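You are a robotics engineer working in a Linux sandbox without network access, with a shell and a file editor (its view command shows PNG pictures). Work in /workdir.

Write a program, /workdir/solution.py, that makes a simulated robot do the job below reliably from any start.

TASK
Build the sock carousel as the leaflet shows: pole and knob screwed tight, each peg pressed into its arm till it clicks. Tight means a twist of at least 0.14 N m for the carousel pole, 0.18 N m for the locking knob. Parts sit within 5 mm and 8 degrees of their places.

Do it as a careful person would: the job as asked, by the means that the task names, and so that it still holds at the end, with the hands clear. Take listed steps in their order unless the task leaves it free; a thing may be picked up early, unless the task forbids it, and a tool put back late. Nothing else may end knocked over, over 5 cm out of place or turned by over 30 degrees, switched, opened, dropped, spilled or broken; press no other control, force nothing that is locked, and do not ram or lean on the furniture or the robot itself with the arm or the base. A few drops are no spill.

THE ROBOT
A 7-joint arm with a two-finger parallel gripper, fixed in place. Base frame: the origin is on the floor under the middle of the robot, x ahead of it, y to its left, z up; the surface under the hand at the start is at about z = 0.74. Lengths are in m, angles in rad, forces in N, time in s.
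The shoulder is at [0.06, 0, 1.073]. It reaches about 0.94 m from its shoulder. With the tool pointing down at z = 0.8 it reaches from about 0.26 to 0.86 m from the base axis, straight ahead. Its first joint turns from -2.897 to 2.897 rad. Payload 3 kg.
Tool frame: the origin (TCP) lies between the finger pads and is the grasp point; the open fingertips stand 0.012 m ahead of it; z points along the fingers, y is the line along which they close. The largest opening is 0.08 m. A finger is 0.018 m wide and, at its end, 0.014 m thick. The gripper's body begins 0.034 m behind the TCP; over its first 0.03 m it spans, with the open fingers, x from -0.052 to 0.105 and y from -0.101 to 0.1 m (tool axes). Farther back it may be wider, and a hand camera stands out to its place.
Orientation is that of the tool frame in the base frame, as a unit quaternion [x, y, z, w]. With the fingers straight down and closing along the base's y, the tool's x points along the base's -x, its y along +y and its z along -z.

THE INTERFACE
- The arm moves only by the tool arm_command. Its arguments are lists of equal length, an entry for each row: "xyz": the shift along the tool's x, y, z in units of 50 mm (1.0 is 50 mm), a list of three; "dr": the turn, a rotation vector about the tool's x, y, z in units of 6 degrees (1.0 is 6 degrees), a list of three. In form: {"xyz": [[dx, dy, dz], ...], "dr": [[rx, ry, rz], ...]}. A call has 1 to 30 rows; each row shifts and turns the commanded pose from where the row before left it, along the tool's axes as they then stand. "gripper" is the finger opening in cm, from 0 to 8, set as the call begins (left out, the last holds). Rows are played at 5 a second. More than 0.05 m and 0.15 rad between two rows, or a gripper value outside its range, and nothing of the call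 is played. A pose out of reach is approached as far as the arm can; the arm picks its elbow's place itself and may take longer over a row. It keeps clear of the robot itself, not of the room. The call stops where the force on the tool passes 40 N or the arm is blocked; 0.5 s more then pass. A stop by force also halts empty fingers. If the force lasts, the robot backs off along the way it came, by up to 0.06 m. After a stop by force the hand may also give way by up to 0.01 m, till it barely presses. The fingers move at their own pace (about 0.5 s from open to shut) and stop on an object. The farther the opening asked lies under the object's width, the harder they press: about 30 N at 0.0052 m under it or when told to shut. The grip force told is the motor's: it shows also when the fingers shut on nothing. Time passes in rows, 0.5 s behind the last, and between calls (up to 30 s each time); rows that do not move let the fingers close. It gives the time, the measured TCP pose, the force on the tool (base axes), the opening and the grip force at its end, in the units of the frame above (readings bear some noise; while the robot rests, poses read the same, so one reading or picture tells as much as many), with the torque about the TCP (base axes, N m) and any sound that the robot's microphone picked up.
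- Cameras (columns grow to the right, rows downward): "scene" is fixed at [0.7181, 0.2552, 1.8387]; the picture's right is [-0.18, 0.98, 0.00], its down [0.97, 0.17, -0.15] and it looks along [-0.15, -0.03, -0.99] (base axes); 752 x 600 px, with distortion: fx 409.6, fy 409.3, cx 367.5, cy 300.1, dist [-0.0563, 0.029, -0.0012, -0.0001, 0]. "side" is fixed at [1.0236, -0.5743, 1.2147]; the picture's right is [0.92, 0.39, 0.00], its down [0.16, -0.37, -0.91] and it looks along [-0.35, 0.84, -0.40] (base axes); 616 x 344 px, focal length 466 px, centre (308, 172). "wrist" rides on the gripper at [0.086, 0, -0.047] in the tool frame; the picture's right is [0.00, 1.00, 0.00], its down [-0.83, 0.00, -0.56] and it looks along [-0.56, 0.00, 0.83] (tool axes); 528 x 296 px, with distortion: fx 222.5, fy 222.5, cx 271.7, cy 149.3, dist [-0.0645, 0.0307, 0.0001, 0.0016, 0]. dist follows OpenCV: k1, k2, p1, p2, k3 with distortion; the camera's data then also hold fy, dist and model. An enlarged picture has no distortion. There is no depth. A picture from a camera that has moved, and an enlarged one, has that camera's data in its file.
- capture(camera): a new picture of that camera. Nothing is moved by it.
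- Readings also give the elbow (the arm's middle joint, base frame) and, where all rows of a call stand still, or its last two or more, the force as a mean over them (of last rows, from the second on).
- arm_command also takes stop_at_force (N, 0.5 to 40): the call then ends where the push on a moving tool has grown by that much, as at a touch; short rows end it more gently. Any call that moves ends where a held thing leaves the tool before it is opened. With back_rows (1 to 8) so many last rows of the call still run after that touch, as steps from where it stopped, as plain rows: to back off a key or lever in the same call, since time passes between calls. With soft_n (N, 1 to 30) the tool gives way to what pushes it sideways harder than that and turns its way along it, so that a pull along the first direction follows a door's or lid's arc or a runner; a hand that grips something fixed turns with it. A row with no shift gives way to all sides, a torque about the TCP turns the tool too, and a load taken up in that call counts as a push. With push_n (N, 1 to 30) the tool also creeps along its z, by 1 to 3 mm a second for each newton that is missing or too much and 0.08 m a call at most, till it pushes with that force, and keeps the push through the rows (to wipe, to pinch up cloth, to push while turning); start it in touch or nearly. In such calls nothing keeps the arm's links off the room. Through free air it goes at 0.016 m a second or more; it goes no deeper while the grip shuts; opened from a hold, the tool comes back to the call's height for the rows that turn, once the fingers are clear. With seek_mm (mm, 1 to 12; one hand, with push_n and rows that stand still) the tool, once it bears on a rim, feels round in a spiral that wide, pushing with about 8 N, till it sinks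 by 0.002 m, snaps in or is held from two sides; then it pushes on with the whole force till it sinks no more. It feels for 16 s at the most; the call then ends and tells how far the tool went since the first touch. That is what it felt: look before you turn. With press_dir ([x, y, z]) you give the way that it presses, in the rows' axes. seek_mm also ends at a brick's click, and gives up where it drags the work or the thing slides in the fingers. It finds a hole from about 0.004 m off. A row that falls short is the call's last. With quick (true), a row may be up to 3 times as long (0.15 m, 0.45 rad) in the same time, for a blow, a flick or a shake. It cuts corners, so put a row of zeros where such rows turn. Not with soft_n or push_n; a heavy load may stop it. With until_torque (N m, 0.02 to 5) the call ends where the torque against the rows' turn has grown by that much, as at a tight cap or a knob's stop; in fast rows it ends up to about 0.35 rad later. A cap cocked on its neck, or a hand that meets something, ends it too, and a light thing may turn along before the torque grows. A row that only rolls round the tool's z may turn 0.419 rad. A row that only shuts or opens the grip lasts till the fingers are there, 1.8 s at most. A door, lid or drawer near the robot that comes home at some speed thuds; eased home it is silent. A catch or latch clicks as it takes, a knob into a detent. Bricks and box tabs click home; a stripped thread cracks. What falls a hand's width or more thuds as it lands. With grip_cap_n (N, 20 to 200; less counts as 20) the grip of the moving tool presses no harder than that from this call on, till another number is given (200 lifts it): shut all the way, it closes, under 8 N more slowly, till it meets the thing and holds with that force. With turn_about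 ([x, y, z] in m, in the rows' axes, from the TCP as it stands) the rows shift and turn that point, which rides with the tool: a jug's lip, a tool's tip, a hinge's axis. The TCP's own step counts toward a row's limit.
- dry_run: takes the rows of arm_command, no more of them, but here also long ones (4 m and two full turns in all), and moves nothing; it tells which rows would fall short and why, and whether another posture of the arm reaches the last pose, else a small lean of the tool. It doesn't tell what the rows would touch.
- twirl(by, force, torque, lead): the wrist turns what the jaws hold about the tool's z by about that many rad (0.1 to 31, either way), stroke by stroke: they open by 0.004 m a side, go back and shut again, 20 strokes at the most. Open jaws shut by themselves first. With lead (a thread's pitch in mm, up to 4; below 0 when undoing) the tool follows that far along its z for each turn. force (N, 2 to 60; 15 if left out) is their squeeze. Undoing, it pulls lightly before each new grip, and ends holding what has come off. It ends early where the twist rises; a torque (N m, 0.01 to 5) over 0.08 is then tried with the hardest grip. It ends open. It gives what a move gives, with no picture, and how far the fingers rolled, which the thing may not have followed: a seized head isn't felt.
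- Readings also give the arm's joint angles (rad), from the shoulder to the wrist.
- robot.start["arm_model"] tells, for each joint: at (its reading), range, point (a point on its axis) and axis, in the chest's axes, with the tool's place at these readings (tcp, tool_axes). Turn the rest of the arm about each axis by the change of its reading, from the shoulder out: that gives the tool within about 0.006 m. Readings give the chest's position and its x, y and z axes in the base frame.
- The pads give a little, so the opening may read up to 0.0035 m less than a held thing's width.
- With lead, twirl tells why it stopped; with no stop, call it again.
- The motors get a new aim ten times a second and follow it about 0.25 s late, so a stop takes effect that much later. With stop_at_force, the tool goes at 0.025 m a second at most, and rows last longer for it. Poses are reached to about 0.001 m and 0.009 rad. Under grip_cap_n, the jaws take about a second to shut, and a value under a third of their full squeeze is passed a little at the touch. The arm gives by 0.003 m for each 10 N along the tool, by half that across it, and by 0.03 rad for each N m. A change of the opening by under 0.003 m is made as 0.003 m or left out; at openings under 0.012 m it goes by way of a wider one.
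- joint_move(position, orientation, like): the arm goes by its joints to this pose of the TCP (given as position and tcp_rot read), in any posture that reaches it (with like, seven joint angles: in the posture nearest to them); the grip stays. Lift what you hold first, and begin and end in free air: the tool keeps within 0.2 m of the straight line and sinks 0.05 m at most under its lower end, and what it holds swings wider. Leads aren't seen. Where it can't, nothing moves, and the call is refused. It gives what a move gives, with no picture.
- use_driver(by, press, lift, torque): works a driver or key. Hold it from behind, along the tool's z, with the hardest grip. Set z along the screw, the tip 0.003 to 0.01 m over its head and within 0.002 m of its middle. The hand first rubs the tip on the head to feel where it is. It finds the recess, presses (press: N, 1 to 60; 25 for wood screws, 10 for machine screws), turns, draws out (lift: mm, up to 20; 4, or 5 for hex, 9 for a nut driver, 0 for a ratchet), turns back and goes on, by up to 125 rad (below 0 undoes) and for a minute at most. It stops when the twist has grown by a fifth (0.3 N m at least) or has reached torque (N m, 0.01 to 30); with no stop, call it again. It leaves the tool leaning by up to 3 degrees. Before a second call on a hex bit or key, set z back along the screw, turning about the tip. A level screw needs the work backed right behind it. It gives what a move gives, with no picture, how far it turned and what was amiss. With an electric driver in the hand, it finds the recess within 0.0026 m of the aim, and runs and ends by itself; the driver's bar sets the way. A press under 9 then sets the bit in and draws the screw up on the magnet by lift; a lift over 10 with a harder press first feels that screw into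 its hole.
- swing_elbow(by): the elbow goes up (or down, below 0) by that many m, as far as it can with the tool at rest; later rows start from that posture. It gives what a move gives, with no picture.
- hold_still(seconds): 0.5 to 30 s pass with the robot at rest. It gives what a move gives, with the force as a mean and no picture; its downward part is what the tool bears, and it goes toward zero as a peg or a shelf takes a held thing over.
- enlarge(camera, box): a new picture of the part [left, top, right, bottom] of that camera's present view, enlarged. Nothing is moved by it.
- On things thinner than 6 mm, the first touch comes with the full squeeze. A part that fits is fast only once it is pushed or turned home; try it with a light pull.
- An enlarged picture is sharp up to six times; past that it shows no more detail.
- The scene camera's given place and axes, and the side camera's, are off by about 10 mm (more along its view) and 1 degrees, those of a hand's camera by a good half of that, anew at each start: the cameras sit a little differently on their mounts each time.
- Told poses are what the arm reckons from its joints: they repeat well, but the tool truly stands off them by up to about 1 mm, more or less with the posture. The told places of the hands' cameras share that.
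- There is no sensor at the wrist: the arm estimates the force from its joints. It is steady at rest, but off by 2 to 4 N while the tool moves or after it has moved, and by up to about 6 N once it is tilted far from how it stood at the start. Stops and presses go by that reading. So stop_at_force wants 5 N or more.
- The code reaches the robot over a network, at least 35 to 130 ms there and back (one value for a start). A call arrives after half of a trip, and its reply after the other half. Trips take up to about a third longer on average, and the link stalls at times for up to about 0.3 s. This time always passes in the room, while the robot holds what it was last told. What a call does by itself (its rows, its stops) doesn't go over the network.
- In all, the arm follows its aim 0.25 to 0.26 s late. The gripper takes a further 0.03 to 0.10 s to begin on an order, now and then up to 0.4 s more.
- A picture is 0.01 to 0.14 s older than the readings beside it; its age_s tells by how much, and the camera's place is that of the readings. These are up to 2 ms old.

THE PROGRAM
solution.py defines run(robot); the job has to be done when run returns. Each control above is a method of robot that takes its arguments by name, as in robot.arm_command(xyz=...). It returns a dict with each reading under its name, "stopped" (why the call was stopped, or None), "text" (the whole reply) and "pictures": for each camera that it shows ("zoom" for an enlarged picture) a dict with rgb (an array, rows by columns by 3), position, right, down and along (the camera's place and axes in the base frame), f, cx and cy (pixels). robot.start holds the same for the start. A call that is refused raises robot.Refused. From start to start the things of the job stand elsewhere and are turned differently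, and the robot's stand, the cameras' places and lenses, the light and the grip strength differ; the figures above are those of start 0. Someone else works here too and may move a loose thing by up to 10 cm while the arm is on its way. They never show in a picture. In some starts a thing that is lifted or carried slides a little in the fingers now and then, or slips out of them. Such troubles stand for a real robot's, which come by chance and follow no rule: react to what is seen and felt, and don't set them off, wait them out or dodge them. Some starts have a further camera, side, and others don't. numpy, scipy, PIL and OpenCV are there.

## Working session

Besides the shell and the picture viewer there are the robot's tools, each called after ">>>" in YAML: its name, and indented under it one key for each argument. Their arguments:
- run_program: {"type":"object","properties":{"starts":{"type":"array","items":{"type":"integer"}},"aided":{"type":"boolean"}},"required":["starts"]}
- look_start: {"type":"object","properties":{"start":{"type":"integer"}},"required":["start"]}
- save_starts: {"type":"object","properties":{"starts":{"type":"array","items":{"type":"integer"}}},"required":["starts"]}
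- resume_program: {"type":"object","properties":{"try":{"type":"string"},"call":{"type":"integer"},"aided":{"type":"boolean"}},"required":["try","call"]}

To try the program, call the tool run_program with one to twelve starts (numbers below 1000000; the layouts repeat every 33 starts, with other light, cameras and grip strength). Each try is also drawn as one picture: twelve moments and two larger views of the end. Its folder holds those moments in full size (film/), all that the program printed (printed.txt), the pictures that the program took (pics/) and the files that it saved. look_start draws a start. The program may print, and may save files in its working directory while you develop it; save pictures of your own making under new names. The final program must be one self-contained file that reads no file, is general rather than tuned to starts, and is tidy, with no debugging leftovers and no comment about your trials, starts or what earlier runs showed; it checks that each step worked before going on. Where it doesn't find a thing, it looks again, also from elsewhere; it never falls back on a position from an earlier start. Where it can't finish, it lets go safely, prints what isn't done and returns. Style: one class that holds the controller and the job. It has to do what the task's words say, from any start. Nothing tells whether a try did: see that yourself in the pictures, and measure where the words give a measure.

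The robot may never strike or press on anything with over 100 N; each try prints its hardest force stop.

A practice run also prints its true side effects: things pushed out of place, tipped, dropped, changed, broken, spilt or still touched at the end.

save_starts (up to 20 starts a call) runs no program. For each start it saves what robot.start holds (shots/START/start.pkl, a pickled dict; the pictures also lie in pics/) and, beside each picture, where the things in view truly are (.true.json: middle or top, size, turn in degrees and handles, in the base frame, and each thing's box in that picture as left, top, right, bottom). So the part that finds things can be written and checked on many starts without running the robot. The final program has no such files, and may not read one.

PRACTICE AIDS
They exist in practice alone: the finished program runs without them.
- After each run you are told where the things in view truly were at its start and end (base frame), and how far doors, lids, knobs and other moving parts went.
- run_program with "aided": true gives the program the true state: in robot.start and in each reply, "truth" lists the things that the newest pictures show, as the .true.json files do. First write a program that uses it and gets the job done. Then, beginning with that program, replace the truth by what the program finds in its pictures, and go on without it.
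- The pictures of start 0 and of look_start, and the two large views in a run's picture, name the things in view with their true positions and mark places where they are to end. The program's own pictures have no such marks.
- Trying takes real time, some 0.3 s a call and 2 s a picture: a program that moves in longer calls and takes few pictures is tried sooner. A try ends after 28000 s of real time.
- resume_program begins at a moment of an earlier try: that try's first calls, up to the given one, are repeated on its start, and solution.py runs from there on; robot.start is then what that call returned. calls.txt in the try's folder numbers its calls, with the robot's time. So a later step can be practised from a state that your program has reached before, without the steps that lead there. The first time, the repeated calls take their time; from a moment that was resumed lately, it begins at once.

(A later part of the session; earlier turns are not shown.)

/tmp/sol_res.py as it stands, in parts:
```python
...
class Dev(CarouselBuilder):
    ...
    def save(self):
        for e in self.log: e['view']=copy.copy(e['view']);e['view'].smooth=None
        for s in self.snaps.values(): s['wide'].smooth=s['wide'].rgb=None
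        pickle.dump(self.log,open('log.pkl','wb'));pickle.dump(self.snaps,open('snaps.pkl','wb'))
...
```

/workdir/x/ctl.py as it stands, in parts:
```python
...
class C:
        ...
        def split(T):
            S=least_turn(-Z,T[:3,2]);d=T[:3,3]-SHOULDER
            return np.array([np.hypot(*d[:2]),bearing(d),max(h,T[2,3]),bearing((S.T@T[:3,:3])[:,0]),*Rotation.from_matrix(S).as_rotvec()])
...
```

>>> run_program:
  starts: [20,21,22,23,24,25,26,27,28,29]

```text
start 20: the program ran to its end; ended at 1215 s after 491 calls; force stops 0; side effects: none; picture: runs/050_start20/film.png
truly, at the start (base frame, m): weighted carousel foot middle [0.594, 0.275, 0.761], turned -27.0 degrees; slotted hub middle [0.897, 0.136, 0.764], turned 22.0 degrees; carousel arm middle [0.34, 0.378, 0.755], turned -29.0 degrees; carousel arm middle [0.367, 0.427, 0.755], turned -29.0 degrees; carousel arm middle [0.395, 0.476, 0.755], turned -29.0 degrees; carousel arm middle [0.422, 0.525, 0.755], turned -29.0 degrees; carousel arm middle [0.449, 0.574, 0.755], turned -29.0 degrees; carousel pole middle [0.85, -0.042, 0.759], turned 133.0 degrees; locking knob middle [0.833, 0.06, 0.76], turned 162.0 degrees; swivel peg middle [0.683, 0.043, 0.777], turned -43.0 degrees; swivel peg middle [0.719, 0.009, 0.777], turned -43.0 degrees; swivel peg middle [0.941, 0.011, 0.757], turned 138.0 degrees; swivel peg middle [0.859, -0.111, 0.748], turned 55.0 degrees; swivel peg middle [0.796, -0.102, 0.756], turned 59.0 degrees
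truly, at the end (base frame, m): weighted carousel foot middle [0.593, 0.275, 0.761], turned -40.0 degrees; slotted hub middle [0.594, 0.275, 0.91], turned -151.0 degrees; carousel arm middle [0.533, 0.33, 0.904], turned 138.0 degrees; carousel arm middle [0.628, 0.349, 0.904], turned 65.0 degrees; carousel arm middle [0.675, 0.265, 0.904], turned -7.0 degrees; carousel arm middle [0.522, 0.234, 0.904], turned -150.0 degrees; carousel arm middle [0.61, 0.194, 0.904], turned -78.0 degrees; carousel pole middle [0.593, 0.275, 0.856], turned -43.0 degrees; locking knob middle [0.593, 0.275, 0.933], turned 142.0 degrees; swivel peg middle [0.651, 0.399, 0.885], turned 55.0 degrees; swivel peg middle [0.729, 0.258, 0.885], turned 56.0 degrees; swivel peg middle [0.621, 0.141, 0.885], turned -47.0 degrees; swivel peg middle [0.475, 0.206, 0.885], turned -45.0 degrees; swivel peg middle [0.492, 0.366, 0.885], turned 75.0 degrees; green peg tray middle [0.825, 0.052, 0.767], turned -43.0 degrees
The carousel is built.

start 21: the program ran to its end; ended at 1238 s after 494 calls; force stops 0; side effects: none; picture: runs/050_start21/film.png
truly, at the start (base frame, m): weighted carousel foot middle [0.475, 0.545, 0.761], turned 133.0 degrees; slotted hub middle [0.672, 0.538, 0.764], turned 3.0 degrees; carousel arm middle [0.101, 0.456, 0.755], turned -30.0 degrees; carousel arm middle [0.129, 0.504, 0.755], turned -30.0 degrees; carousel arm middle [0.158, 0.553, 0.755], turned -30.0 degrees; carousel arm middle [0.186, 0.601, 0.755], turned -30.0 degrees; carousel arm middle [0.214, 0.649, 0.755], turned -30.0 degrees; carousel pole middle [0.766, 0.334, 0.759], turned 165.0 degrees; locking knob middle [0.789, 0.419, 0.76], turned 80.0 degrees; swivel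 peg middle [0.605, 0.33, 0.777], turned -15.0 degrees; swivel peg middle [0.654, 0.317, 0.777], turned -15.0 degrees; swivel peg middle [0.727, 0.27, 0.752], turned -15.0 degrees; swivel peg middle [0.71, 0.396, 0.752], turned 48.0 degrees; swivel peg middle [0.765, 0.259, 0.756], turned 65.0 degrees; green arm tray middle [0.158, 0.553, 0.746], turned -30.0 degrees
truly, at the end (base frame, m): weighted carousel foot middle [0.475, 0.545, 0.761], turned 132.0 degrees; slotted hub middle [0.475, 0.545, 0.91], turned -49.0 degrees; carousel arm middle [0.395, 0.563, 0.904], turned 167.0 degrees; carousel arm middle [0.433, 0.475, 0.904], turned -121.0 degrees; carousel arm middle [0.529, 0.483, 0.904], turned -49.0 degrees; carousel arm middle [0.551, 0.578, 0.904], turned 24.0 degrees; carousel arm middle [0.468, 0.627, 0.904], turned 95.0 degrees; carousel pole middle [0.475, 0.545, 0.856], turned -45.0 degrees; locking knob middle [0.475, 0.545, 0.933], turned 52.0 degrees; swivel peg middle [0.464, 0.681, 0.885], turned -117.0 degrees; swivel peg middle [0.601, 0.6, 0.885], turned 38.0 degrees; swivel peg middle [0.405, 0.428, 0.885], turned -13.0 degrees; swivel peg middle [0.342, 0.575, 0.885], turned 132.0 degrees; swivel peg middle [0.565, 0.442, 0.885], turned -138.0 degrees
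The carousel is built.

start 22: the program ran to its end; ended at 1023 s after 458 calls; force stops 0; side effects: none; picture: runs/050_start22/film.png
truly, at the start (base frame, m): weighted carousel foot middle [0.617, 0.332, 0.761], turned 63.0 degrees; slotted hub middle [0.857, 0.15, 0.764], turned -174.0 degrees; carousel arm middle [0.307, 0.464, 0.755], turned -45.0 degrees; carousel arm middle [0.347, 0.504, 0.755], turned -45.0 degrees; carousel arm middle [0.387, 0.543, 0.755], turned -45.0 degrees; carousel arm middle [0.426, 0.583, 0.755], turned -45.0 degrees; carousel arm middle [0.466, 0.622, 0.755], turned -45.0 degrees; carousel pole middle [0.936, 0.098, 0.83], turned -47.0 degrees; locking knob middle [0.814, 0.025, 0.76], turned 163.0 degrees; swivel peg middle [0.67, 0.084, 0.777], turned -47.0 degrees; swivel peg middle [0.704, 0.047, 0.777], turned -47.0 degrees; swivel peg middle [0.903, 0.037, 0.752], turned -1.0 degrees; swivel peg middle [0.765, -0.051, 0.752], turned -46.0 degrees; swivel peg middle [0.922, -0.058, 0.748], turned 88.0 degrees; green arm tray middle [0.387, 0.543, 0.746], turned -45.0 degrees
truly, at the end (base frame, m): weighted carousel foot middle [0.617, 0.331, 0.761], turned 63.0 degrees; slotted hub middle [0.617, 0.331, 0.91], turned 76.0 degrees; carousel arm middle [0.647, 0.255, 0.904], turned -68.0 degrees; carousel arm middle [0.554, 0.278, 0.904], turned -139.0 degrees; carousel arm middle [0.547, 0.374, 0.904], turned 148.0 degrees; carousel arm middle [0.699, 0.337, 0.904], turned 4.0 degrees; carousel arm middle [0.636, 0.411, 0.904], turned 77.0 degrees; carousel pole middle [0.617, 0.331, 0.856], turned -18.0 degrees; locking knob middle [0.617, 0.331, 0.933], turned 110.0 degrees; swivel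 peg middle [0.753, 0.34, 0.885], turned -6.0 degrees; swivel peg middle [0.649, 0.464, 0.885], turned -172.0 degrees; swivel peg middle [0.501, 0.403, 0.885], turned 101.0 degrees; swivel peg middle [0.513, 0.242, 0.885], turned -43.0 degrees; swivel peg middle [0.667, 0.204, 0.885], turned -43.0 degrees
The carousel is built.

start 23: the program ran to its end; ended at 1094 s after 469 calls; force stops 0; side effects: none; picture: runs/050_start23/film.png
truly, at the start (base frame, m): weighted carousel foot middle [0.594, 0.266, 0.761], turned 53.0 degrees; slotted hub middle [0.773, 0.279, 0.76], turned 52.0 degrees; carousel arm middle [0.248, 0.397, 0.755], turned -57.0 degrees; carousel arm middle [0.295, 0.428, 0.755], turned -57.0 degrees; carousel arm middle [0.342, 0.459, 0.755], turned -57.0 degrees; carousel arm middle [0.389, 0.489, 0.755], turned -57.0 degrees; carousel arm middle [0.436, 0.52, 0.755], turned -57.0 degrees; carousel pole middle [0.825, 0.069, 0.759], turned 17.0 degrees; locking knob middle [0.896, 0.029, 0.76], turned -30.0 degrees; swivel peg middle [0.689, 0.048, 0.777], turned -42.0 degrees; swivel peg middle [0.726, 0.015, 0.777], turned -42.0 degrees; swivel peg middle [0.823, -0.112, 0.756], turned 85.0 degrees; swivel peg middle [0.83, -0.007, 0.752], turned 23.0 degrees; swivel peg middle [0.939, -0.025, 0.756], turned -42.0 degrees; green arm tray middle [0.342, 0.459, 0.746], turned -57.0 degrees
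truly, at the end (base frame, m): weighted carousel foot middle [0.593, 0.269, 0.761], turned 45.0 degrees; slotted hub middle [0.593, 0.269, 0.91], turned -78.0 degrees; carousel arm middle [0.522, 0.227, 0.904], turned -149.0 degrees; carousel arm middle [0.61, 0.189, 0.904], turned -78.0 degrees; carousel arm middle [0.532, 0.324, 0.904], turned 139.0 degrees; carousel arm middle [0.628, 0.344, 0.904], turned 66.0 degrees; carousel arm middle [0.675, 0.26, 0.904], turned -6.0 degrees; carousel pole middle [0.593, 0.269, 0.856], turned -39.0 degrees; locking knob middle [0.593, 0.269, 0.933], turned 170.0 degrees; swivel peg middle [0.65, 0.393, 0.885], turned 49.0 degrees; swivel peg middle [0.729, 0.255, 0.885], turned 93.0 degrees; swivel peg middle [0.621, 0.135, 0.885], turned 4.0 degrees; swivel peg middle [0.491, 0.36, 0.885], turned 87.0 degrees; swivel peg middle [0.476, 0.199, 0.885], turned -63.0 degrees
The carousel is built.

start 24: the program ran to its end; ended at 1355 s after 479 calls; force stops 0; side effects: none; picture: runs/050_start24/film.png
truly, at the start (base frame, m): weighted carousel foot middle [0.336, 0.514, 0.761], turned 141.0 degrees; slotted hub middle [0.595, 0.539, 0.764], turned -16.0 degrees; carousel arm middle [0.062, 0.436, 0.755], turned 10.0 degrees; carousel arm middle [0.052, 0.491, 0.755], turned 10.0 degrees; carousel arm middle [0.042, 0.546, 0.755], turned 10.0 degrees; carousel arm middle [0.031, 0.601, 0.755], turned 10.0 degrees; carousel arm middle [0.021, 0.656, 0.755], turned 10.0 degrees; carousel pole middle [0.698, 0.384, 0.83], turned -43.0 degrees; locking knob middle [0.61, 0.423, 0.76], turned 166.0 degrees; swivel peg middle [0.496, 0.369, 0.777], turned -16.0 degrees; swivel peg middle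 [0.544, 0.356, 0.777], turned -16.0 degrees; swivel peg middle [0.656, 0.49, 0.752], turned 117.0 degrees; swivel peg middle [0.737, 0.442, 0.757], turned 164.0 degrees; swivel peg middle [0.73, 0.323, 0.755], turned -13.0 degrees; green arm tray middle [0.042, 0.546, 0.746], turned 10.0 degrees
truly, at the end (base frame, m): weighted carousel foot middle [0.337, 0.514, 0.761], turned 140.0 degrees; slotted hub middle [0.337, 0.514, 0.91], turned 28.0 degrees; carousel arm middle [0.301, 0.44, 0.905], turned -115.0 degrees; carousel arm middle [0.255, 0.524, 0.904], turned 174.0 degrees; carousel arm middle [0.409, 0.553, 0.904], turned 28.0 degrees; carousel arm middle [0.322, 0.595, 0.904], turned 101.0 degrees; carousel arm middle [0.396, 0.458, 0.904], turned -43.0 degrees; carousel pole middle [0.337, 0.514, 0.856], turned 105.0 degrees; locking knob middle [0.337, 0.514, 0.933], turned -173.0 degrees; swivel peg middle [0.457, 0.578, 0.885], turned -153.0 degrees; swivel peg middle [0.312, 0.649, 0.885], turned -115.0 degrees; swivel peg middle [0.201, 0.53, 0.885], turned 52.0 degrees; swivel peg middle [0.436, 0.42, 0.885], turned 5.0 degrees; swivel peg middle [0.231, 0.525, 0.749], turned 7.0 degrees; green arm tray middle [0.042, 0.546, 0.746], turned 10.0 degrees
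The carousel is not finished, for the hand does not get at the peg. Still to be fitted: peg.

start 25: the program ran to its end; ended at 982 s after 434 calls; force stops 0; side effects: none; picture: runs/050_start25/film.png
truly, at the start (base frame, m): weighted carousel foot middle [0.457, 0.372, 0.761], turned -138.0 degrees; slotted hub middle [0.629, 0.327, 0.76], turned -126.0 degrees; carousel arm middle [0.161, 0.48, 0.755], turned -36.0 degrees; carousel arm middle [0.194, 0.526, 0.755], turned -36.0 degrees; carousel arm middle [0.226, 0.571, 0.755], turned -36.0 degrees; carousel arm middle [0.259, 0.617, 0.755], turned -36.0 degrees; carousel arm middle [0.292, 0.662, 0.755], turned -36.0 degrees; carousel pole middle [0.729, 0.165, 0.759], turned -65.0 degrees; locking knob middle [0.705, 0.071, 0.76], turned 14.0 degrees; swivel peg middle [0.534, 0.123, 0.777], turned -41.0 degrees; swivel peg middle [0.572, 0.09, 0.777], turned -41.0 degrees; swivel peg middle [0.609, 0.057, 0.777], turned -41.0 degrees; swivel peg middle [0.835, 0.112, 0.756], turned -41.0 degrees; swivel peg middle [0.684, -0.009, 0.777], turned -41.0 degrees; green arm tray middle [0.226, 0.571, 0.746], turned -36.0 degrees
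truly, at the end (base frame, m): weighted carousel foot middle [0.457, 0.37, 0.761], turned -140.0 degrees; slotted hub middle [0.457, 0.37, 0.91], turned 14.0 degrees; carousel arm middle [0.406, 0.306, 0.904], turned -128.0 degrees; carousel arm middle [0.381, 0.401, 0.904], turned 158.0 degrees; carousel arm middle [0.537, 0.391, 0.904], turned 15.0 degrees; carousel arm middle [0.5, 0.3, 0.904], turned -58.0 degrees; carousel arm middle [0.463, 0.452, 0.904], turned 86.0 degrees; carousel pole middle [0.457, 0.37, 0.856], turned 14.0 degrees; locking knob middle [0.457, 0.37, 0.933], turned -31.0 degrees; swivel peg middle [0.529, 0.254, 0.885], turned 177.0 degrees; swivel peg middle [0.467, 0.506, 0.885], turned -11.0 degrees; swivel peg middle [0.33, 0.421, 0.885], turned 45.0 degrees; swivel peg middle [0.372, 0.263, 0.885], turned -17.0 degrees; swivel peg middle [0.589, 0.405, 0.885], turned -109.0 degrees
The carousel is built.

start 26: the program ran to its end; ended at 1117 s after 466 calls; force stops 0; side effects: none; picture: runs/050_start26/film.png
truly, at the start (base frame, m): weighted carousel foot middle [0.543, 0.196, 0.761], turned 8.0 degrees; slotted hub middle [0.72, 0.087, 0.764], turned 49.0 degrees; carousel arm middle [0.236, 0.396, 0.755], turned -78.0 degrees; carousel arm middle [0.291, 0.407, 0.755], turned -78.0 degrees; carousel arm middle [0.346, 0.418, 0.755], turned -78.0 degrees; carousel arm middle [0.401, 0.429, 0.755], turned -78.0 degrees; carousel arm middle [0.455, 0.44, 0.755], turned -78.0 degrees; carousel pole middle [0.742, -0.002, 0.759], turned -32.0 degrees; locking knob middle [0.7, -0.056, 0.76], turned -50.0 degrees; swivel peg middle [0.56, -0.03, 0.777], turned -50.0 degrees; swivel peg middle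 [0.593, -0.068, 0.777], turned -50.0 degrees; swivel peg middle [0.656, -0.184, 0.752], turned 129.0 degrees; swivel peg middle [0.733, -0.135, 0.753], turned 130.0 degrees; swivel peg middle [0.772, -0.072, 0.752], turned -94.0 degrees; green peg tray middle [0.705, -0.038, 0.767], turned -50.0 degrees
truly, at the end (base frame, m): weighted carousel foot middle [0.543, 0.196, 0.761], turned 7.0 degrees; slotted hub middle [0.543, 0.196, 0.91], turned -155.0 degrees; carousel arm middle [0.468, 0.162, 0.904], turned -156.0 degrees; carousel arm middle [0.486, 0.256, 0.904], turned 133.0 degrees; carousel arm middle [0.623, 0.18, 0.904], turned -11.0 degrees; carousel arm middle [0.551, 0.115, 0.904], turned -84.0 degrees; carousel arm middle [0.583, 0.268, 0.904], turned 61.0 degrees; carousel pole middle [0.543, 0.196, 0.856], turned 14.0 degrees; locking knob middle [0.543, 0.196, 0.933], turned 105.0 degrees; swivel peg middle [0.609, 0.316, 0.885], turned -76.0 degrees; swivel peg middle [0.677, 0.17, 0.885], turned 178.0 degrees; swivel peg middle [0.418, 0.14, 0.885], turned -80.0 degrees; swivel peg middle [0.557, 0.061, 0.885], turned 166.0 degrees; swivel peg middle [0.449, 0.296, 0.885], turned 41.0 degrees
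The carousel is built.

start 27: the program ran to its end; ended at 1253 s after 499 calls; force stops 0; side effects: none; picture: runs/050_start27/film.png
truly, at the start (base frame, m): weighted carousel foot middle [0.586, 0.479, 0.761], turned 24.0 degrees; slotted hub middle [0.804, 0.368, 0.764], turned 45.0 degrees; carousel arm middle [0.288, 0.498, 0.755], turned -35.0 degrees; carousel arm middle [0.32, 0.544, 0.755], turned -35.0 degrees; carousel arm middle [0.352, 0.59, 0.755], turned -35.0 degrees; carousel arm middle [0.384, 0.636, 0.755], turned -35.0 degrees; carousel arm middle [0.416, 0.682, 0.755], turned -35.0 degrees; carousel pole middle [0.867, 0.171, 0.759], turned 44.0 degrees; locking knob middle [0.895, 0.252, 0.76], turned 52.0 degrees; swivel peg middle [0.678, 0.252, 0.777], turned -40.0 degrees; swivel peg middle [0.716, 0.22, 0.777], turned -40.0 degrees; swivel peg middle [0.805, 0.167, 0.752], turned -94.0 degrees; swivel peg middle [0.84, 0.2, 0.752], turned -21.0 degrees; swivel peg middle [0.747, 0.174, 0.752], turned 123.0 degrees; green arm tray middle [0.352, 0.59, 0.746], turned -35.0 degrees
truly, at the end (base frame, m): weighted carousel foot middle [0.587, 0.478, 0.761], turned 22.0 degrees; slotted hub middle [0.586, 0.478, 0.91], turned 9.0 degrees; carousel arm middle [0.625, 0.405, 0.904], turned -62.0 degrees; carousel arm middle [0.513, 0.516, 0.904], turned 153.0 degrees; carousel arm middle [0.529, 0.418, 0.904], turned -133.0 degrees; carousel arm middle [0.667, 0.492, 0.904], turned 10.0 degrees; carousel arm middle [0.598, 0.559, 0.904], turned 82.0 degrees; carousel pole middle [0.587, 0.478, 0.856], turned -46.0 degrees; locking knob middle [0.587, 0.478, 0.933], turned 178.0 degrees; swivel peg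 middle [0.606, 0.613, 0.885], turned -31.0 degrees; swivel peg middle [0.721, 0.501, 0.885], turned -149.0 degrees; swivel peg middle [0.465, 0.541, 0.885], turned -146.0 degrees; swivel peg middle [0.65, 0.357, 0.885], turned -68.0 degrees; swivel peg middle [0.492, 0.379, 0.885], turned -30.0 degrees; green peg tray middle [0.82, 0.27, 0.767], turned -39.0 degrees
The carousel is built.

start 28: the program ran to its end; ended at 1273 s after 504 calls; force stops 0; side effects: none; picture: runs/050_start28/film.png
truly, at the start (base frame, m): weighted carousel foot middle [0.571, 0.165, 0.761], turned -17.0 degrees; slotted hub middle [0.855, 0.034, 0.764], turned -124.0 degrees; carousel arm middle [0.291, 0.274, 0.755], turned -43.0 degrees; carousel arm middle [0.33, 0.315, 0.755], turned -43.0 degrees; carousel arm middle [0.368, 0.356, 0.755], turned -43.0 degrees; carousel arm middle [0.406, 0.397, 0.755], turned -43.0 degrees; carousel arm middle [0.445, 0.437, 0.755], turned -43.0 degrees; carousel pole middle [0.909, -0.022, 0.759], turned -119.0 degrees; locking knob middle [0.818, -0.072, 0.76], turned 32.0 degrees; swivel peg middle [0.707, -0.014, 0.777], turned -55.0 degrees; swivel peg middle [0.736, -0.055, 0.777], turned -55.0 degrees; swivel peg middle [0.801, -0.201, 0.757], turned 35.0 degrees; swivel peg middle [0.942, -0.097, 0.757], turned 95.0 degrees; swivel peg middle [0.852, -0.166, 0.756], turned 121.0 degrees; green arm tray middle [0.368, 0.356, 0.746], turned -43.0 degrees
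truly, at the end (base frame, m): weighted carousel foot middle [0.572, 0.165, 0.761], turned -17.0 degrees; slotted hub middle [0.572, 0.165, 0.91], turned -161.0 degrees; carousel arm middle [0.494, 0.138, 0.904], turned -160.0 degrees; carousel arm middle [0.573, 0.083, 0.904], turned -89.0 degrees; carousel arm middle [0.618, 0.233, 0.904], turned 56.0 degrees; carousel arm middle [0.65, 0.142, 0.904], turned -16.0 degrees; carousel arm middle [0.522, 0.231, 0.904], turned 127.0 degrees; carousel pole middle [0.572, 0.165, 0.856], turned -11.0 degrees; locking knob middle [0.572, 0.165, 0.933], turned -89.0 degrees; swivel peg middle [0.648, 0.278, 0.885], turned 10.0 degrees; swivel peg middle [0.703, 0.126, 0.885], turned 31.0 degrees; swivel peg middle [0.443, 0.12, 0.885], turned -52.0 degrees; swivel peg middle [0.575, 0.028, 0.885], turned 13.0 degrees; swivel peg middle [0.489, 0.274, 0.885], turned 24.0 degrees
The carousel is built.

start 29: the program ran to its end; ended at 1218 s after 516 calls; force stops 0; side effects: none; picture: runs/050_start29/film.png
truly, at the start (base frame, m): weighted carousel foot middle [0.33, 0.571, 0.761], turned -118.0 degrees; slotted hub middle [0.605, 0.612, 0.764], turned -86.0 degrees; carousel arm middle [0.043, 0.369, 0.755], turned -5.0 degrees; carousel arm middle [0.048, 0.425, 0.755], turned -5.0 degrees; carousel arm middle [0.054, 0.481, 0.755], turned -5.0 degrees; carousel arm middle [0.059, 0.536, 0.755], turned -5.0 degrees; carousel arm middle [0.064, 0.592, 0.755], turned -5.0 degrees; carousel pole middle [0.675, 0.555, 0.759], turned 98.0 degrees; locking knob middle [0.64, 0.483, 0.76], turned -3.0 degrees; swivel peg middle [0.526, 0.398, 0.777], turned -3.0 degrees; swivel peg middle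 [0.576, 0.396, 0.777], turned -3.0 degrees; swivel peg middle [0.652, 0.415, 0.752], turned 166.0 degrees; swivel peg middle [0.725, 0.43, 0.752], turned 62.0 degrees; swivel peg middle [0.772, 0.538, 0.755], turned -4.0 degrees; green arm tray middle [0.054, 0.481, 0.746], turned -5.0 degrees
truly, at the end (base frame, m): weighted carousel foot middle [0.331, 0.57, 0.761], turned -120.0 degrees; slotted hub middle [0.331, 0.571, 0.91], turned -33.0 degrees; carousel arm middle [0.311, 0.491, 0.904], turned -104.0 degrees; carousel arm middle [0.249, 0.565, 0.904], turned -176.0 degrees; carousel arm middle [0.395, 0.622, 0.904], turned 39.0 degrees; carousel arm middle [0.301, 0.647, 0.904], turned 112.0 degrees; carousel arm middle [0.4, 0.526, 0.904], turned -33.0 degrees; carousel pole middle [0.331, 0.57, 0.856], turned -6.0 degrees; locking knob middle [0.331, 0.57, 0.933], turned -161.0 degrees; swivel peg middle [0.437, 0.657, 0.885], turned 5.0 degrees; swivel peg middle [0.281, 0.698, 0.885], turned 33.0 degrees; swivel peg middle [0.195, 0.562, 0.885], turned 82.0 degrees; swivel peg middle [0.298, 0.438, 0.885], turned -22.0 degrees; swivel peg middle [0.446, 0.497, 0.885], turned -4.0 degrees
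The carousel is built.
```

View /workdir/runs/050_start24/film.png

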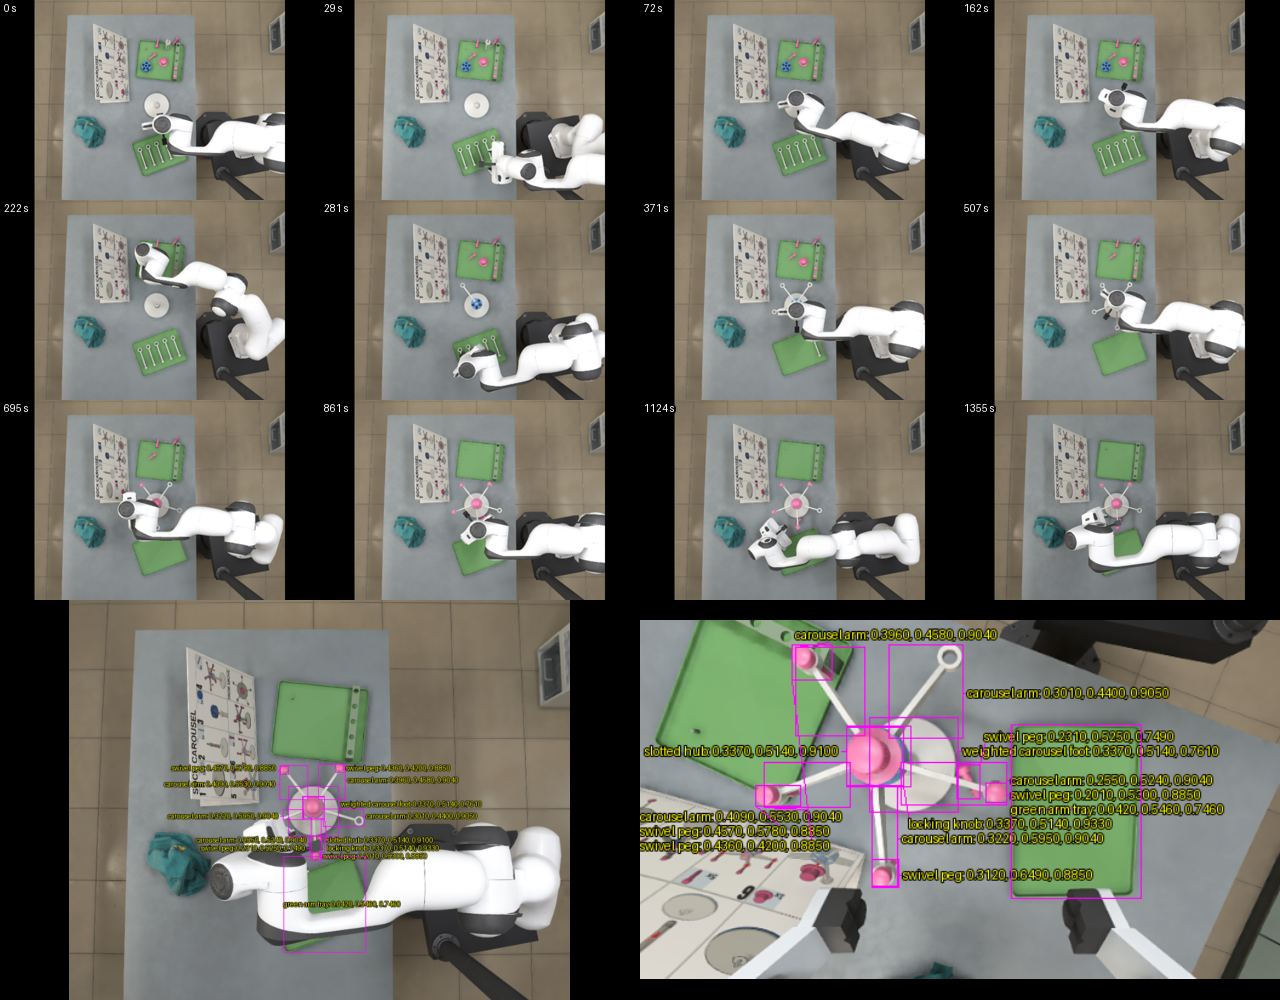

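```bash
cd /workdir && ls runs/050_start24 runs/050_start24/film && ls runs/050_start24/pics | tail -80 | grep png | tr '\n' ' '; tail -110 runs/050_start24/calls.txt | tr '\n' ';'
```

```text
runs/050_start24:
calls.txt
film
film.png
pics
printed.txt
solution.py

runs/050_start24/film:
00_0s.png
01_29s.png
02_72s.png
03_162s.png
04_222s.png
05_281s.png
06_371s.png
07_507s.png
08_695s.png
09_861s.png
10_1124s.png
11_1355s.png
337_zoom.png 339_zoom.png 347_zoom.png 360_zoom.png 363_zoom.png 370_zoom.png 373_zoom.png 375_zoom.png 382_zoom.png 391_zoom.png 395_zoom.png 402_zoom.png 405_zoom.png 407_zoom.png 412_zoom.png 414_zoom.png 415_zoom.png 419_zoom.png 427_zoom.png 430_zoom.png 432_zoom.png 439_zoom.png 451_zoom.png 454_zoom.png 457_zoom.png 465_zoom.png 468_zoom.png 476_zoom.png 479_zoom.png 487_zoom.png 490_zoom.png 498_zoom.png 501_zoom.png 509_zoom.png 511_zoom.png 514_zoom.png 516_zoom.png 519_zoom.png 521_zoom.png 523_zoom.png 370 799.0 s arm_command;371 799.1 s enlarge;372 800.1 s arm_command;373 802.1 s arm_command;374 802.9 s arm_command;375 804.1 s arm_command;376 804.2 s enlarge;377 807.6 s arm_command;378 807.7 s enlarge;379 809.0 s enlarge;380 811.6 s arm_command;381 817.2 s arm_command;382 817.3 s enlarge;383 820.6 s arm_command;384 823.5 s arm_command;385 824.6 s arm_command;386 827.5 s arm_command;387 834.9 s arm_command;388 841.5 s arm_command;389 844.6 s arm_command;390 844.7 s enlarge;391 847.6 s arm_command;392 849.0 s arm_command;393 849.0 s enlarge;394 850.1 s arm_command;395 850.2 s enlarge;396 851.2 s arm_command;397 852.0 s arm_command;398 852.7 s arm_command;399 854.9 s arm_command;400 855.7 s arm_command;401 856.9 s arm_command;402 857.0 s enlarge;403 858.2 s arm_command;404 861.3 s arm_command;405 862.1 s arm_command;406 863.8 s arm_command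;407 864.6 s arm_command;408 865.4 s arm_command;409 866.2 s arm_command;410 867.0 s arm_command;411 868.7 s arm_command;412 872.2 s arm_command;413 872.3 s enlarge;414 875.6 s arm_command;415 877.5 s arm_command;416 877.5 s enlarge;417 891.4 s arm_command;418 895.1 s arm_command;419 895.2 s enlarge;420 911.9 s arm_command;421 914.8 s arm_command;422 916.8 s arm_command;423 921.2 s arm_command;424 922.4 s arm_command;425 924.5 s arm_command;426 924.6 s enlarge;427 937.9 s arm_command;428 941.7 s arm_command;429 941.8 s enlarge;430 955.7 s arm_command;431 958.7 s arm_command;432 960.0 s arm_command;433 964.0 s arm_command;434 965.4 s arm_command;435 970.0 s arm_command;436 970.1 s enlarge;437 987.2 s arm_command;438 994.0 s arm_command;439 994.1 s enlarge;440 1011.8 s arm_command;441 1014.8 s arm_command;442 1016.1 s arm_command;443 1019.9 s arm_command;444 1021.1 s arm_command;445 1026.0 s arm_command;446 1026.1 s enlarge;447 1039.9 s arm_command;448 1042.3 s arm_command;449 1042.4 s enlarge;450 1055.1 s arm_command;451 1058.0 s arm_command;452 1059.4 s arm_command;453 1063.4 s arm_command;454 1064.5 s arm_command;455 1067.7 s arm_command;456 1067.8 s enlarge;457 1089.3 s arm_command;458 1091.9 s arm_command;459 1092.0 s enlarge;460 1115.5 s arm_command;461 1118.4 s arm_command;462 1120.0 s arm_command;463 1124.0 s arm_command;464 1125.2 s arm_command;465 1127.6 s arm_command;466 1127.6 s enlarge;467 1158.8 s arm_command;468 1158.9 s enlarge;469 1193.1 s arm_command;470 1193.2 s enlarge;471 1224.3 s arm_command;472 1224.4 s enlarge;473 1258.8 s arm_command;474 1258.9 s enlarge;475 1290.8 s arm_command;476 1290.9 s enlarge;477 1323.3 s arm_command;478 1323.4 s enlarge;479 1354.6 s arm_command;
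```

```bash
cd /workdir && cat src/60_plan.py
```

```text
    # ------------------------------------------------------------ planning

    def clearance(self, path, opening, obstacles, joints=()):
        """The hand's least gap along straight moves through the poses, and the arm's at those with joints given."""
        def stations():
            yield path[0], None
            yield from zip(path, joints)
            for start, end in zip(path, path[1:]):
                way = start[:3, 3] - end[:3, 3]
                for part in np.linspace(0, 1, int(np.linalg.norm(way) / (8 * MM)) + 1, endpoint=False):
                    yield shifted(end, part * way), None

        gap = np.inf
        for tool, posture in stations():
            gap = min(gap, self.room(tool, opening, obstacles, posture))
            if gap < LEAST_GAP:
                break
        return gap

    def easiest(self, paths, opening, obstacles, extra=0.0, most_lean=0.35):
        """The cost and the index of the path (a list of tool poses) with the least strain and slant that is clear."""
        paths, best = np.array(paths), (np.inf, None)
        costs = awkwardness(paths[:, 0], most_lean) + extra + self.whim(len(paths))
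        costs[self.above_ground(paths[:, 0], hand_corners(opening)) < LEAST_GAP] = np.inf
        usable = np.flatnonzero(np.isfinite(costs))
        if not len(usable):
            return best
        joints, strains = best_postures(paths[usable], 64)
        joints, costs = joints.reshape(len(usable), -1, 7), costs[usable] + strains.reshape(len(usable), -1).max(1)
        costs[np.abs(np.diff(joints[..., 6], axis=1)).max(1, initial=0) > 1.5] = np.inf
        for k in np.argsort(costs):
            if costs[k] >= best[0]:
                break
            gap = self.clearance(paths[usable[k]], opening, obstacles, joints[k])
            if gap >= LEAST_GAP and costs[k] + tightness(gap) < best[0]:
                best = costs[k] + tightness(gap), usable[k]
        return best

    @staticmethod
    def seat(socket):
        """The pose in which a part is let go in the socket."""
        if socket.base is None:
            return socket.seat
        T = socket.base.pose @ socket.seat
        return pose(T[:3, 3], about_z(bearing(T[:3, 0])))

    def placing(self, in_hand, width, socket, obstacles):
        """The best way to bring a part that is held like that into the socket, or None."""
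        if not socket.base and socket.righting:
            return self.righting(in_hand, width, socket, obstacles)
        drops = np.repeat([0] if socket.base else [0, 3 * MM, 7 * MM], socket.spins)
        seats = [shifted(self.seat(socket), drop * Z) @ pose(rotation=about_z(2 * np.pi * k / socket.spins)) for k, drop in enumerate(drops)]
        tools = np.array(seats) @ inverse(in_hand)
        paths = [[T, backed(T), T, shifted(T, (socket.depth + HOVER) * Z)] for T in tools]
        cost, k = self.easiest(paths, min(width + RELEASE, 0.08), obstacles, 200 * drops)
        if k is None:
            return None
        if socket.base:
            nose = apply(inverse(self.mount) @ in_hand, JOINS[socket.kind].nose - [0 * Z, 10 * MM * Z])
            cost += 1.5 * np.any(np.abs(pixels(self.wide, nose) - self.wide.size / 2) > self.wide.size / 2 - 10)
        return Record(cost=cost + socket.cost, socket=socket, tool=tools[k], seat=seats[k])

    def righting(self, in_hand, width, place, obstacles):
        """Like placing, for an overturned part: it is let go low and as nearly upright as can be, to topple the rest of the way."""
        shape, is_arm, opening = SHAPES[place.kind], place.kind == 'arm', min(width + RELEASE, 0.08)
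        angles = itertools.product(range(0, 360, 30), range(-60, 61, 10), (-60, 60) if is_arm else (0,))
        tools = np.array([pose(rotation=facing_down(*np.array(triple) * DEG)) for triple in angles])
        turned, middle = tools @ in_hand, np.append(shape.cloud.mean(0), 1)
        tools[:, :, 3] += place.seat @ middle - turned @ middle
        heights = self.above_ground(tools, apply(in_hand, shape.corners))
        drops = np.maximum(1.5 * MM, 12 * MM + heights - self.above_ground(tools, hand_corners(opening)))
        tools[:, 2, 3] += drops - heights
        extra = 3 * np.arccos(0.999 * turned[:, 2, 2]) + 70 * drops + 4 * is_arm * (1 - turned[:, :3, 0] @ place.seat[:3, 0])
        cost, k = self.easiest([[T, backed(T), T, shifted(T, (place.depth + HOVER) * Z)] for T in tools], opening, obstacles, extra, 1)
        return None if k is None else Record(cost=cost / 2 + place.cost, socket=place, tool=tools[k], seat=tools[k] @ in_hand)

    def grasps(self, thing, neighbours, rough=False):
        """The grasps of a thing that are not plainly blocked, cheapest first, with what it takes to check them further."""
        grasps = make_grasps(thing.kind, thing.pose, rough)
        tools, costs = grasps.tools, grasps.costs + awkwardness(grasps.tools) + 0.4 * len(thing.misses)
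        costs += np.minimum(0.4, 5 * np.linalg.norm(tools[:, :2, 3] - self.aim[:2, 3], axis=1))
        costs += 0.06 * (3 - np.einsum('nij,ij->n', tools[:, :3, :3], self.aim[:3, :3]))
        for miss in thing.misses:
            costs += (np.einsum('nij,ij->n', tools[:, :3, :3], miss[:3, :3]) > 2.9) & (np.abs(tools - miss)[:, :3, 3].max(1) < 8 * MM)
        for width in np.unique(grasps.widths):
            some = np.flatnonzero((grasps.widths == width) & np.isfinite(costs))
            costs[some[self.above_ground(tools[some], hand_corners(width + 5 * MM)) < LEAST_GAP]] = np.inf
        grasps.beside = self.obstacles(neighbours, thing.pose[:3, 3])
        others, top = grasps.beside.data, apply(thing.pose, SHAPES[thing.kind].corners)[:, 2].max()
        grasps.around = self.obstacles([thing, *neighbours], thing.pose[:3, 3])
        grasps.overhead = cKDTree(np.vstack([others[others[:, 2] > top + 4 * MM], np.zeros(3)]))
        order, near = np.argsort(costs)[:np.isfinite(costs).sum()], grasps.around.query_ball_point(self.middle(thing), 0.14)
        for point in grasps.around.data[np.random.default_rng(0).permutation(near)[:200]]:
            local = np.einsum('ni,nij->nj', point - tools[order, :3, 3], tools[order, :3, :3])
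            order = order[~inside_hand(local, grasps.widths[order] + 5 * MM)]
        grasps.thing, grasps.costs, grasps.order, grasps.strains, grasps.ways = thing, costs, order, {}, {}
        return grasps

    def grasp_strain(self, grasps, k):
        """The arm's strain in a grasp; infinite if the hand has no room there, open or shut."""
        if k not in grasps.strains:
            tool, opening, grasps.strains[k] = grasps.tools[k], grasps.widths[k] + 5 * MM, np.inf
            if opening < 0.08 and self.room(tool, opening, grasps.around) >= LEAST_GAP:
                gap = self.room(tool, opening - 6 * MM, grasps.beside)
                (joints,), (cost,) = best_postures(tool, 64)
                if np.isfinite(cost) and min(gap, self.room(tool, opening, grasps.around, joints)) >= LEAST_GAP:
                    grasps.strains[k] = cost + tightness(gap)
        return grasps.strains[k]

    def way_out(self, grasps, k):
        """The best clear path from a grasp up into the open, which also serves to get there; or None."""
        if k in grasps.ways:
            return grasps.ways[k]
        thing, tool, best = grasps.thing, grasps.tools[k], None
        ahead, exits = unit(np.cross(tool[:3, 1], Z)), [(0, [0.06 * Z])]
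        if thing.kind == 'peg' and not lying(thing):
            exits += [(0.6 + abs(side), [0.052 * Z, side * ahead]) for side in (0.03, -0.03, 0.06, -0.06)]
        else:
            exits += [(0.3, [-0.04 * tool[:3, 2], 0.04 * Z])] * int(-0.99 < tool[2, 2] < -0.5)
            exits += [(0.6 + abs(side), [rise * Z, side * ahead, 0.06 * Z])
                      for side in (0.025, -0.025, 0.05, -0.05, 0.08, -0.08) for rise in (0.003, 0.011)]
        load = apply(grasps.gripped[k], SHAPES[thing.kind].cloud[::4])
        for cost, steps in exits:
            if best and cost >= best.cost:
                break
            offsets = np.cumsum([np.zeros(3), *steps, 0.08 * Z], axis=0)
            swept = np.vstack([np.linspace(a, b, 12) for a, b in zip(offsets, offsets[1:])])
            path = [shifted(tool, offset) for offset in offsets]
            if grasps.overhead.query(load + swept[:, None], distance_upper_bound=4 * MM)[0].min() < 4 * MM:
                continue
            for spare, penalty in ((5, 0.7), (9, 0.25), (14, 0)):
                opening = min(grasps.widths[k] + spare * MM, 0.08)
                gap = self.clearance(path, opening, grasps.around)
                if min(gap, self.above_ground(tool[None], hand_corners(opening))[0]) < LEAST_GAP:
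                    break
                if (not best or cost + penalty + tightness(gap) < best.cost) and np.isfinite(best_postures(path[:-1], 64)[1]).all():
                    best = Record(cost=cost + penalty + tightness(gap), path=path[:-1], opening=opening)
        grasps.ways[k] = best
        return best

    def best_plan(self, choices, sockets, placings, bound=12):
        """The cheapest of the things' grasps that leads to one of the sockets; placings keeps what was worked out."""
        best, least = None, min((socket.cost for socket in sockets), default=np.inf)
        for grasps in choices:
            obstacles, enough = self.obstacles(self.others(grasps.thing)), len(placings) + 300
            for k in grasps.order:
                if grasps.costs[k] + least >= bound or best and overturned(grasps.thing) and len(placings) > enough:
                    break
                if grasps.costs[k] + self.grasp_strain(grasps, k) + least >= bound:
                    continue
                in_hand, cost = inverse(grasps.tools[k]) @ grasps.gripped[k], grasps.costs[k] + grasps.strains[k]
                for socket in sockets:
                    held = np.append(20 * in_hand[:3, 2 if socket.spins > 5 else 0:3], 250 * in_hand[:3, 3])
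                    key = id(socket), tuple(np.rint(held).astype(int))
                    if cost + socket.cost >= bound:
                        continue
                    if key not in placings:
                        placings[key] = self.placing(in_hand, grasps.widths[k], socket, obstacles)
                    if not placings[key] or cost + placings[key].cost >= bound:
                        continue
                    way = self.way_out(grasps, k)
                    if way and cost + placings[key].cost + way.cost < bound:
                        bound = cost + placings[key].cost + way.cost
                        best = Record(cost=bound, thing=grasps.thing, width=grasps.widths[k], rough=grasps.rough,
                                      in_hand=in_hand, opening=way.opening, path=way.path, socket=socket)
        return best

    def open_sockets(self, kind):
        """The sockets that wait for such a part, the farthest first."""
        waiting = [socket for socket in self.sockets if socket.kind == kind]
        return sorted(waiting, key=lambda socket: -np.linalg.norm(apply(self.seat(socket), 0.05 * X)[:2]))

    def from_foot(self, points):
        return np.linalg.norm((points - self.known('foot')[0].pose[:3, 3])[..., :2], axis=-1)

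    def shut_in(self, points, margin=0.0):
        """Which points the carousel's arms make hard to get at: those under them, and those so far that the forearm lies low."""
        return (self.from_foot(points) < 0.19 + margin) | (np.linalg.norm(points[..., :2], axis=-1) > 0.9 - margin)

    def wanted(self, kind):
        """The loose parts to choose from. Pegs are wanted before their turn only where they would stay shut in."""
        return [thing for thing in self.known(kind, False)
                if self.open_sockets(kind) or self.shut_in(self.middle(thing)) and (lying(thing) or self.tray_home is None)]

    def resting_places(self, thing, placings):
        """Free places to put a part down on, turned so that a new grasp takes it to the carousel."""
        fixed = [other for other in self.things if other.kind in ('foot', 'peg tray', 'arm tray')]
        outline = ConvexHull(np.vstack([apply(other.pose, SHAPES[other.kind].corners)[:, :2] for other in fixed]))
        spots = np.stack(np.meshgrid(*np.linspace(outline.min_bound, outline.max_bound, 60).T, [TABLE]), -1).reshape(-1, 3)
        spots[:, 2] = self.ground(spots)
        spots = spots[(spots[:, 2] <= TRAY_FLOOR) & ~(self.shut_in(spots, 0.04) & (thing.kind == 'peg'))]
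        neighbours, cloud, places = self.others(thing), SHAPES[thing.kind].cloud, []
        points = self.obstacles(neighbours).data
        taken, tall = cKDTree(points[::2, :2]), cKDTree(points[points[:, 2] > TABLE + 0.03, :2])
        worth = 0.4 * np.minimum(tall.query(spots[:, :2])[0], 0.15) - 0.02 * np.linalg.norm(spots - thing.pose[:3, 3], axis=1)
        worth -= 0.15 * np.abs(np.linalg.norm(spots[:, :2], axis=1) - 0.66)
        stances = [pose(rotation=about_z(yaw)) @ STANCES[thing.kind][0].rest for yaw in np.arange(0, 360, 30) * DEG]
        for turned in stances + [np.eye(4)] * int(thing.kind == 'pole' and not lying(thing)):
            covers = spots[:, None, :2] + apply(turned, cloud[::len(cloud) // 40])[:, :2]
            space = np.minimum(taken.query(covers, distance_upper_bound=0.05)[0].min(1), 0.05)
            inside = (covers @ outline.equations[:, :2].T + outline.equations[:, 2]).max((1, 2)) < 0
            merit = np.where(inside & (space > 8 * MM), worth + space, -np.inf)
            part = Record(kind=thing.kind, pose=shifted(turned, spots[merit.argmax()]), misses=[])
            if merit.max() < -1:
                continue
            if self.open_sockets(thing.kind):
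                plan = self.best_plan([self.grasps(part, neighbours)], self.open_sockets(thing.kind), placings, 6)
            else:  # a peg that has to wait is best laid with its head towards the robot
                plan = Record(cost=0.4 * angle_between(part.pose[:2, 2], -part.pose[:2, 3]))
            if plan:
                places.append(Record(kind=thing.kind, base=None, seat=shifted(part.pose, 1.5 * MM * Z), depth=0.01, cost=plan.cost,
                                     spins=24 if thing.kind == 'peg' and not lying(thing) else 1, righting=overturned(thing)))
        return sorted(places, key=lambda place: place.cost)[:3 if overturned(thing) else None]

    def possible(self, choices):
        """Those of the things' sets of grasps in which at least one grasp can be made."""
        return [grasps for grasps in choices if any(self.grasp_strain(grasps, k) < np.inf and self.way_out(grasps, k) for k in grasps.order)]

    def plan(self, kind):
        """Chooses a part and a grasp that leads straight to a socket, or else to a place for a new grasp; or None."""
        loose, placings, direct = self.wanted(kind), {}, None
        choices = [self.grasps(thing, self.others(thing)) for thing in loose if not overturned(thing)]
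        for socket in self.open_sockets(kind):
            direct = self.best_plan(choices, [socket], placings, direct.cost if direct else 12) or direct
            if direct and (direct.cost < 3.2 or kind == 'peg' and not lying(direct.thing)):
                return direct
        lying_pegs = list(filter(lying, self.known('peg', False)))
        choices += [self.grasps(thing, self.others(thing), rough=True) for thing in loose if lying(thing) and kind != 'pole']
        # Where there is no other way, the fingers may push lying pegs aside.
        choices = self.possible(choices) or self.possible([self.grasps(thing, self.others(thing, *lying_pegs)) for thing in loose])
        if not choices:
            return None
        places = [place for place in self.resting_places(choices[0].thing, placings) if not direct or place.cost < direct.cost - 1.5]
        return self.best_plan(choices, places, placings) or direct

    def plan_shove(self, kind):
        """A plan to push a part that no grasp reaches towards open ground, with the shut fingertips."""
        loose = [thing for thing in self.wanted(kind) if kind not in ('peg', 'pole') or lying(thing)]
        if not loose or not self.open_sockets(kind):
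            return None
        thing = loose[self.failures % len(loose)]
        cloud, obstacles = apply(thing.pose, SHAPES[kind].cloud[::2]), self.obstacles(self.others(thing), thing.pose[:3, 3])
        points = obstacles.data[obstacles.data[:, 2] < TABLE + 0.1]
        low, tall = cKDTree(points[:, :2]), cKDTree(points[np.abs(points[:, 2] - TABLE) > 0.02, :2])
        strokes, best = [], None
        for (site, _, cost), angle in itertools.product(SITES[kind], np.arange(0, 360, 15) * DEG):
            site = apply(thing.pose, np.array(site) * MM)
            carried = np.linalg.norm(cloud - site, axis=1) < 0.025
            for length in (0.01, 0.017, 0.026, 0.04):
                moved = cloud + length * heading(angle)
                cost += 15 * np.isfinite(obstacles.query(moved, distance_upper_bound=3 * MM)[0]).mean()
                moved = moved[carried, :2]
                space = np.minimum(low.query(moved)[0], 0.02) + np.interp(tall.query(moved)[0], (0, 0.04, 0.11), (0, 0.04, 0.06))
                strokes.append((cost + 200 * np.mean(2 * np.maximum(np.linalg.norm(moved, axis=1) - 0.9, 0) - space), site, angle, length))
        costs = np.array([stroke[0] for stroke in strokes]) + self.whim(len(strokes))
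        for k in np.argsort(costs):
            if best and costs[k] + 1 >= best.cost:
                break
            paths = self.stroke_paths(cloud, *strokes[k][1:])
            extra, choice = self.easiest(paths, 0, obstacles) if paths else (np.inf, None)
            if costs[k] + extra < (best.cost if best else np.inf):
                best = Record(cost=costs[k] + extra, thing=thing, path=paths[choice], opening=0, socket=None)
        return best

    def stroke_paths(self, cloud, site, angle, length):
        """Paths, last pose first, on which the shut fingertips meet a part near the site and push it on by length."""
        paths, way, steps = [], heading(angle), np.arange(-0.09, 0.01, 3 * MM)
        lane = cloud[np.abs((cloud - site) @ heading(angle + np.pi / 2)) < 0.025][::2]
        for skew, pitch, rise in itertools.product((0, 30, -30, 60, -60, 90, -90, 180), (0, 20, -20, 35, 45, 52), (-5, 0)):
            axes = facing_down(angle + skew * DEG, pitch * DEG)
            corners = hand_corners(0)[np.abs(hand_corners(0)[:, 2]) < 0.013] @ axes.T
            tool = pose(site - 8 * MM * axes[:, 2] * (1, 1, 0) + (rise * MM - corners[:, 2].min()) * Z, axes)
            local = apply(inverse(tool), lane - steps[:, None, None] * way)
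            touches = inside_hand(local.reshape(-1, 3), 0).reshape(len(steps), -1).any(1)
            if touches.any() and not touches[0]:
                start, end = (shifted(tool, (steps[touches.argmax()] + extra) * way) for extra in (-9 * MM, length))
                paths.append([end, start, backed(start, 0.06)])
        return paths
```

```bash
cd /workdir && python3 - <<'F'
from PIL import Image,ImageDraw
import glob
fs=sorted(glob.glob('runs/050_start24/pics/*.png'))[-33:-5]
W,H=320,200
im=Image.new('RGB',(W*6,H*5))
for i,f in enumerate(fs):
    p=Image.open(f).convert('RGB');p.thumbnail((W,H));ImageDraw.Draw(p).text((3,3),f.split('/')[-1],fill='yellow');im.paste(p,(W*(i%6),H*(i//6)))
im.save('v/a.png')
F
```

```text
(no output)
```

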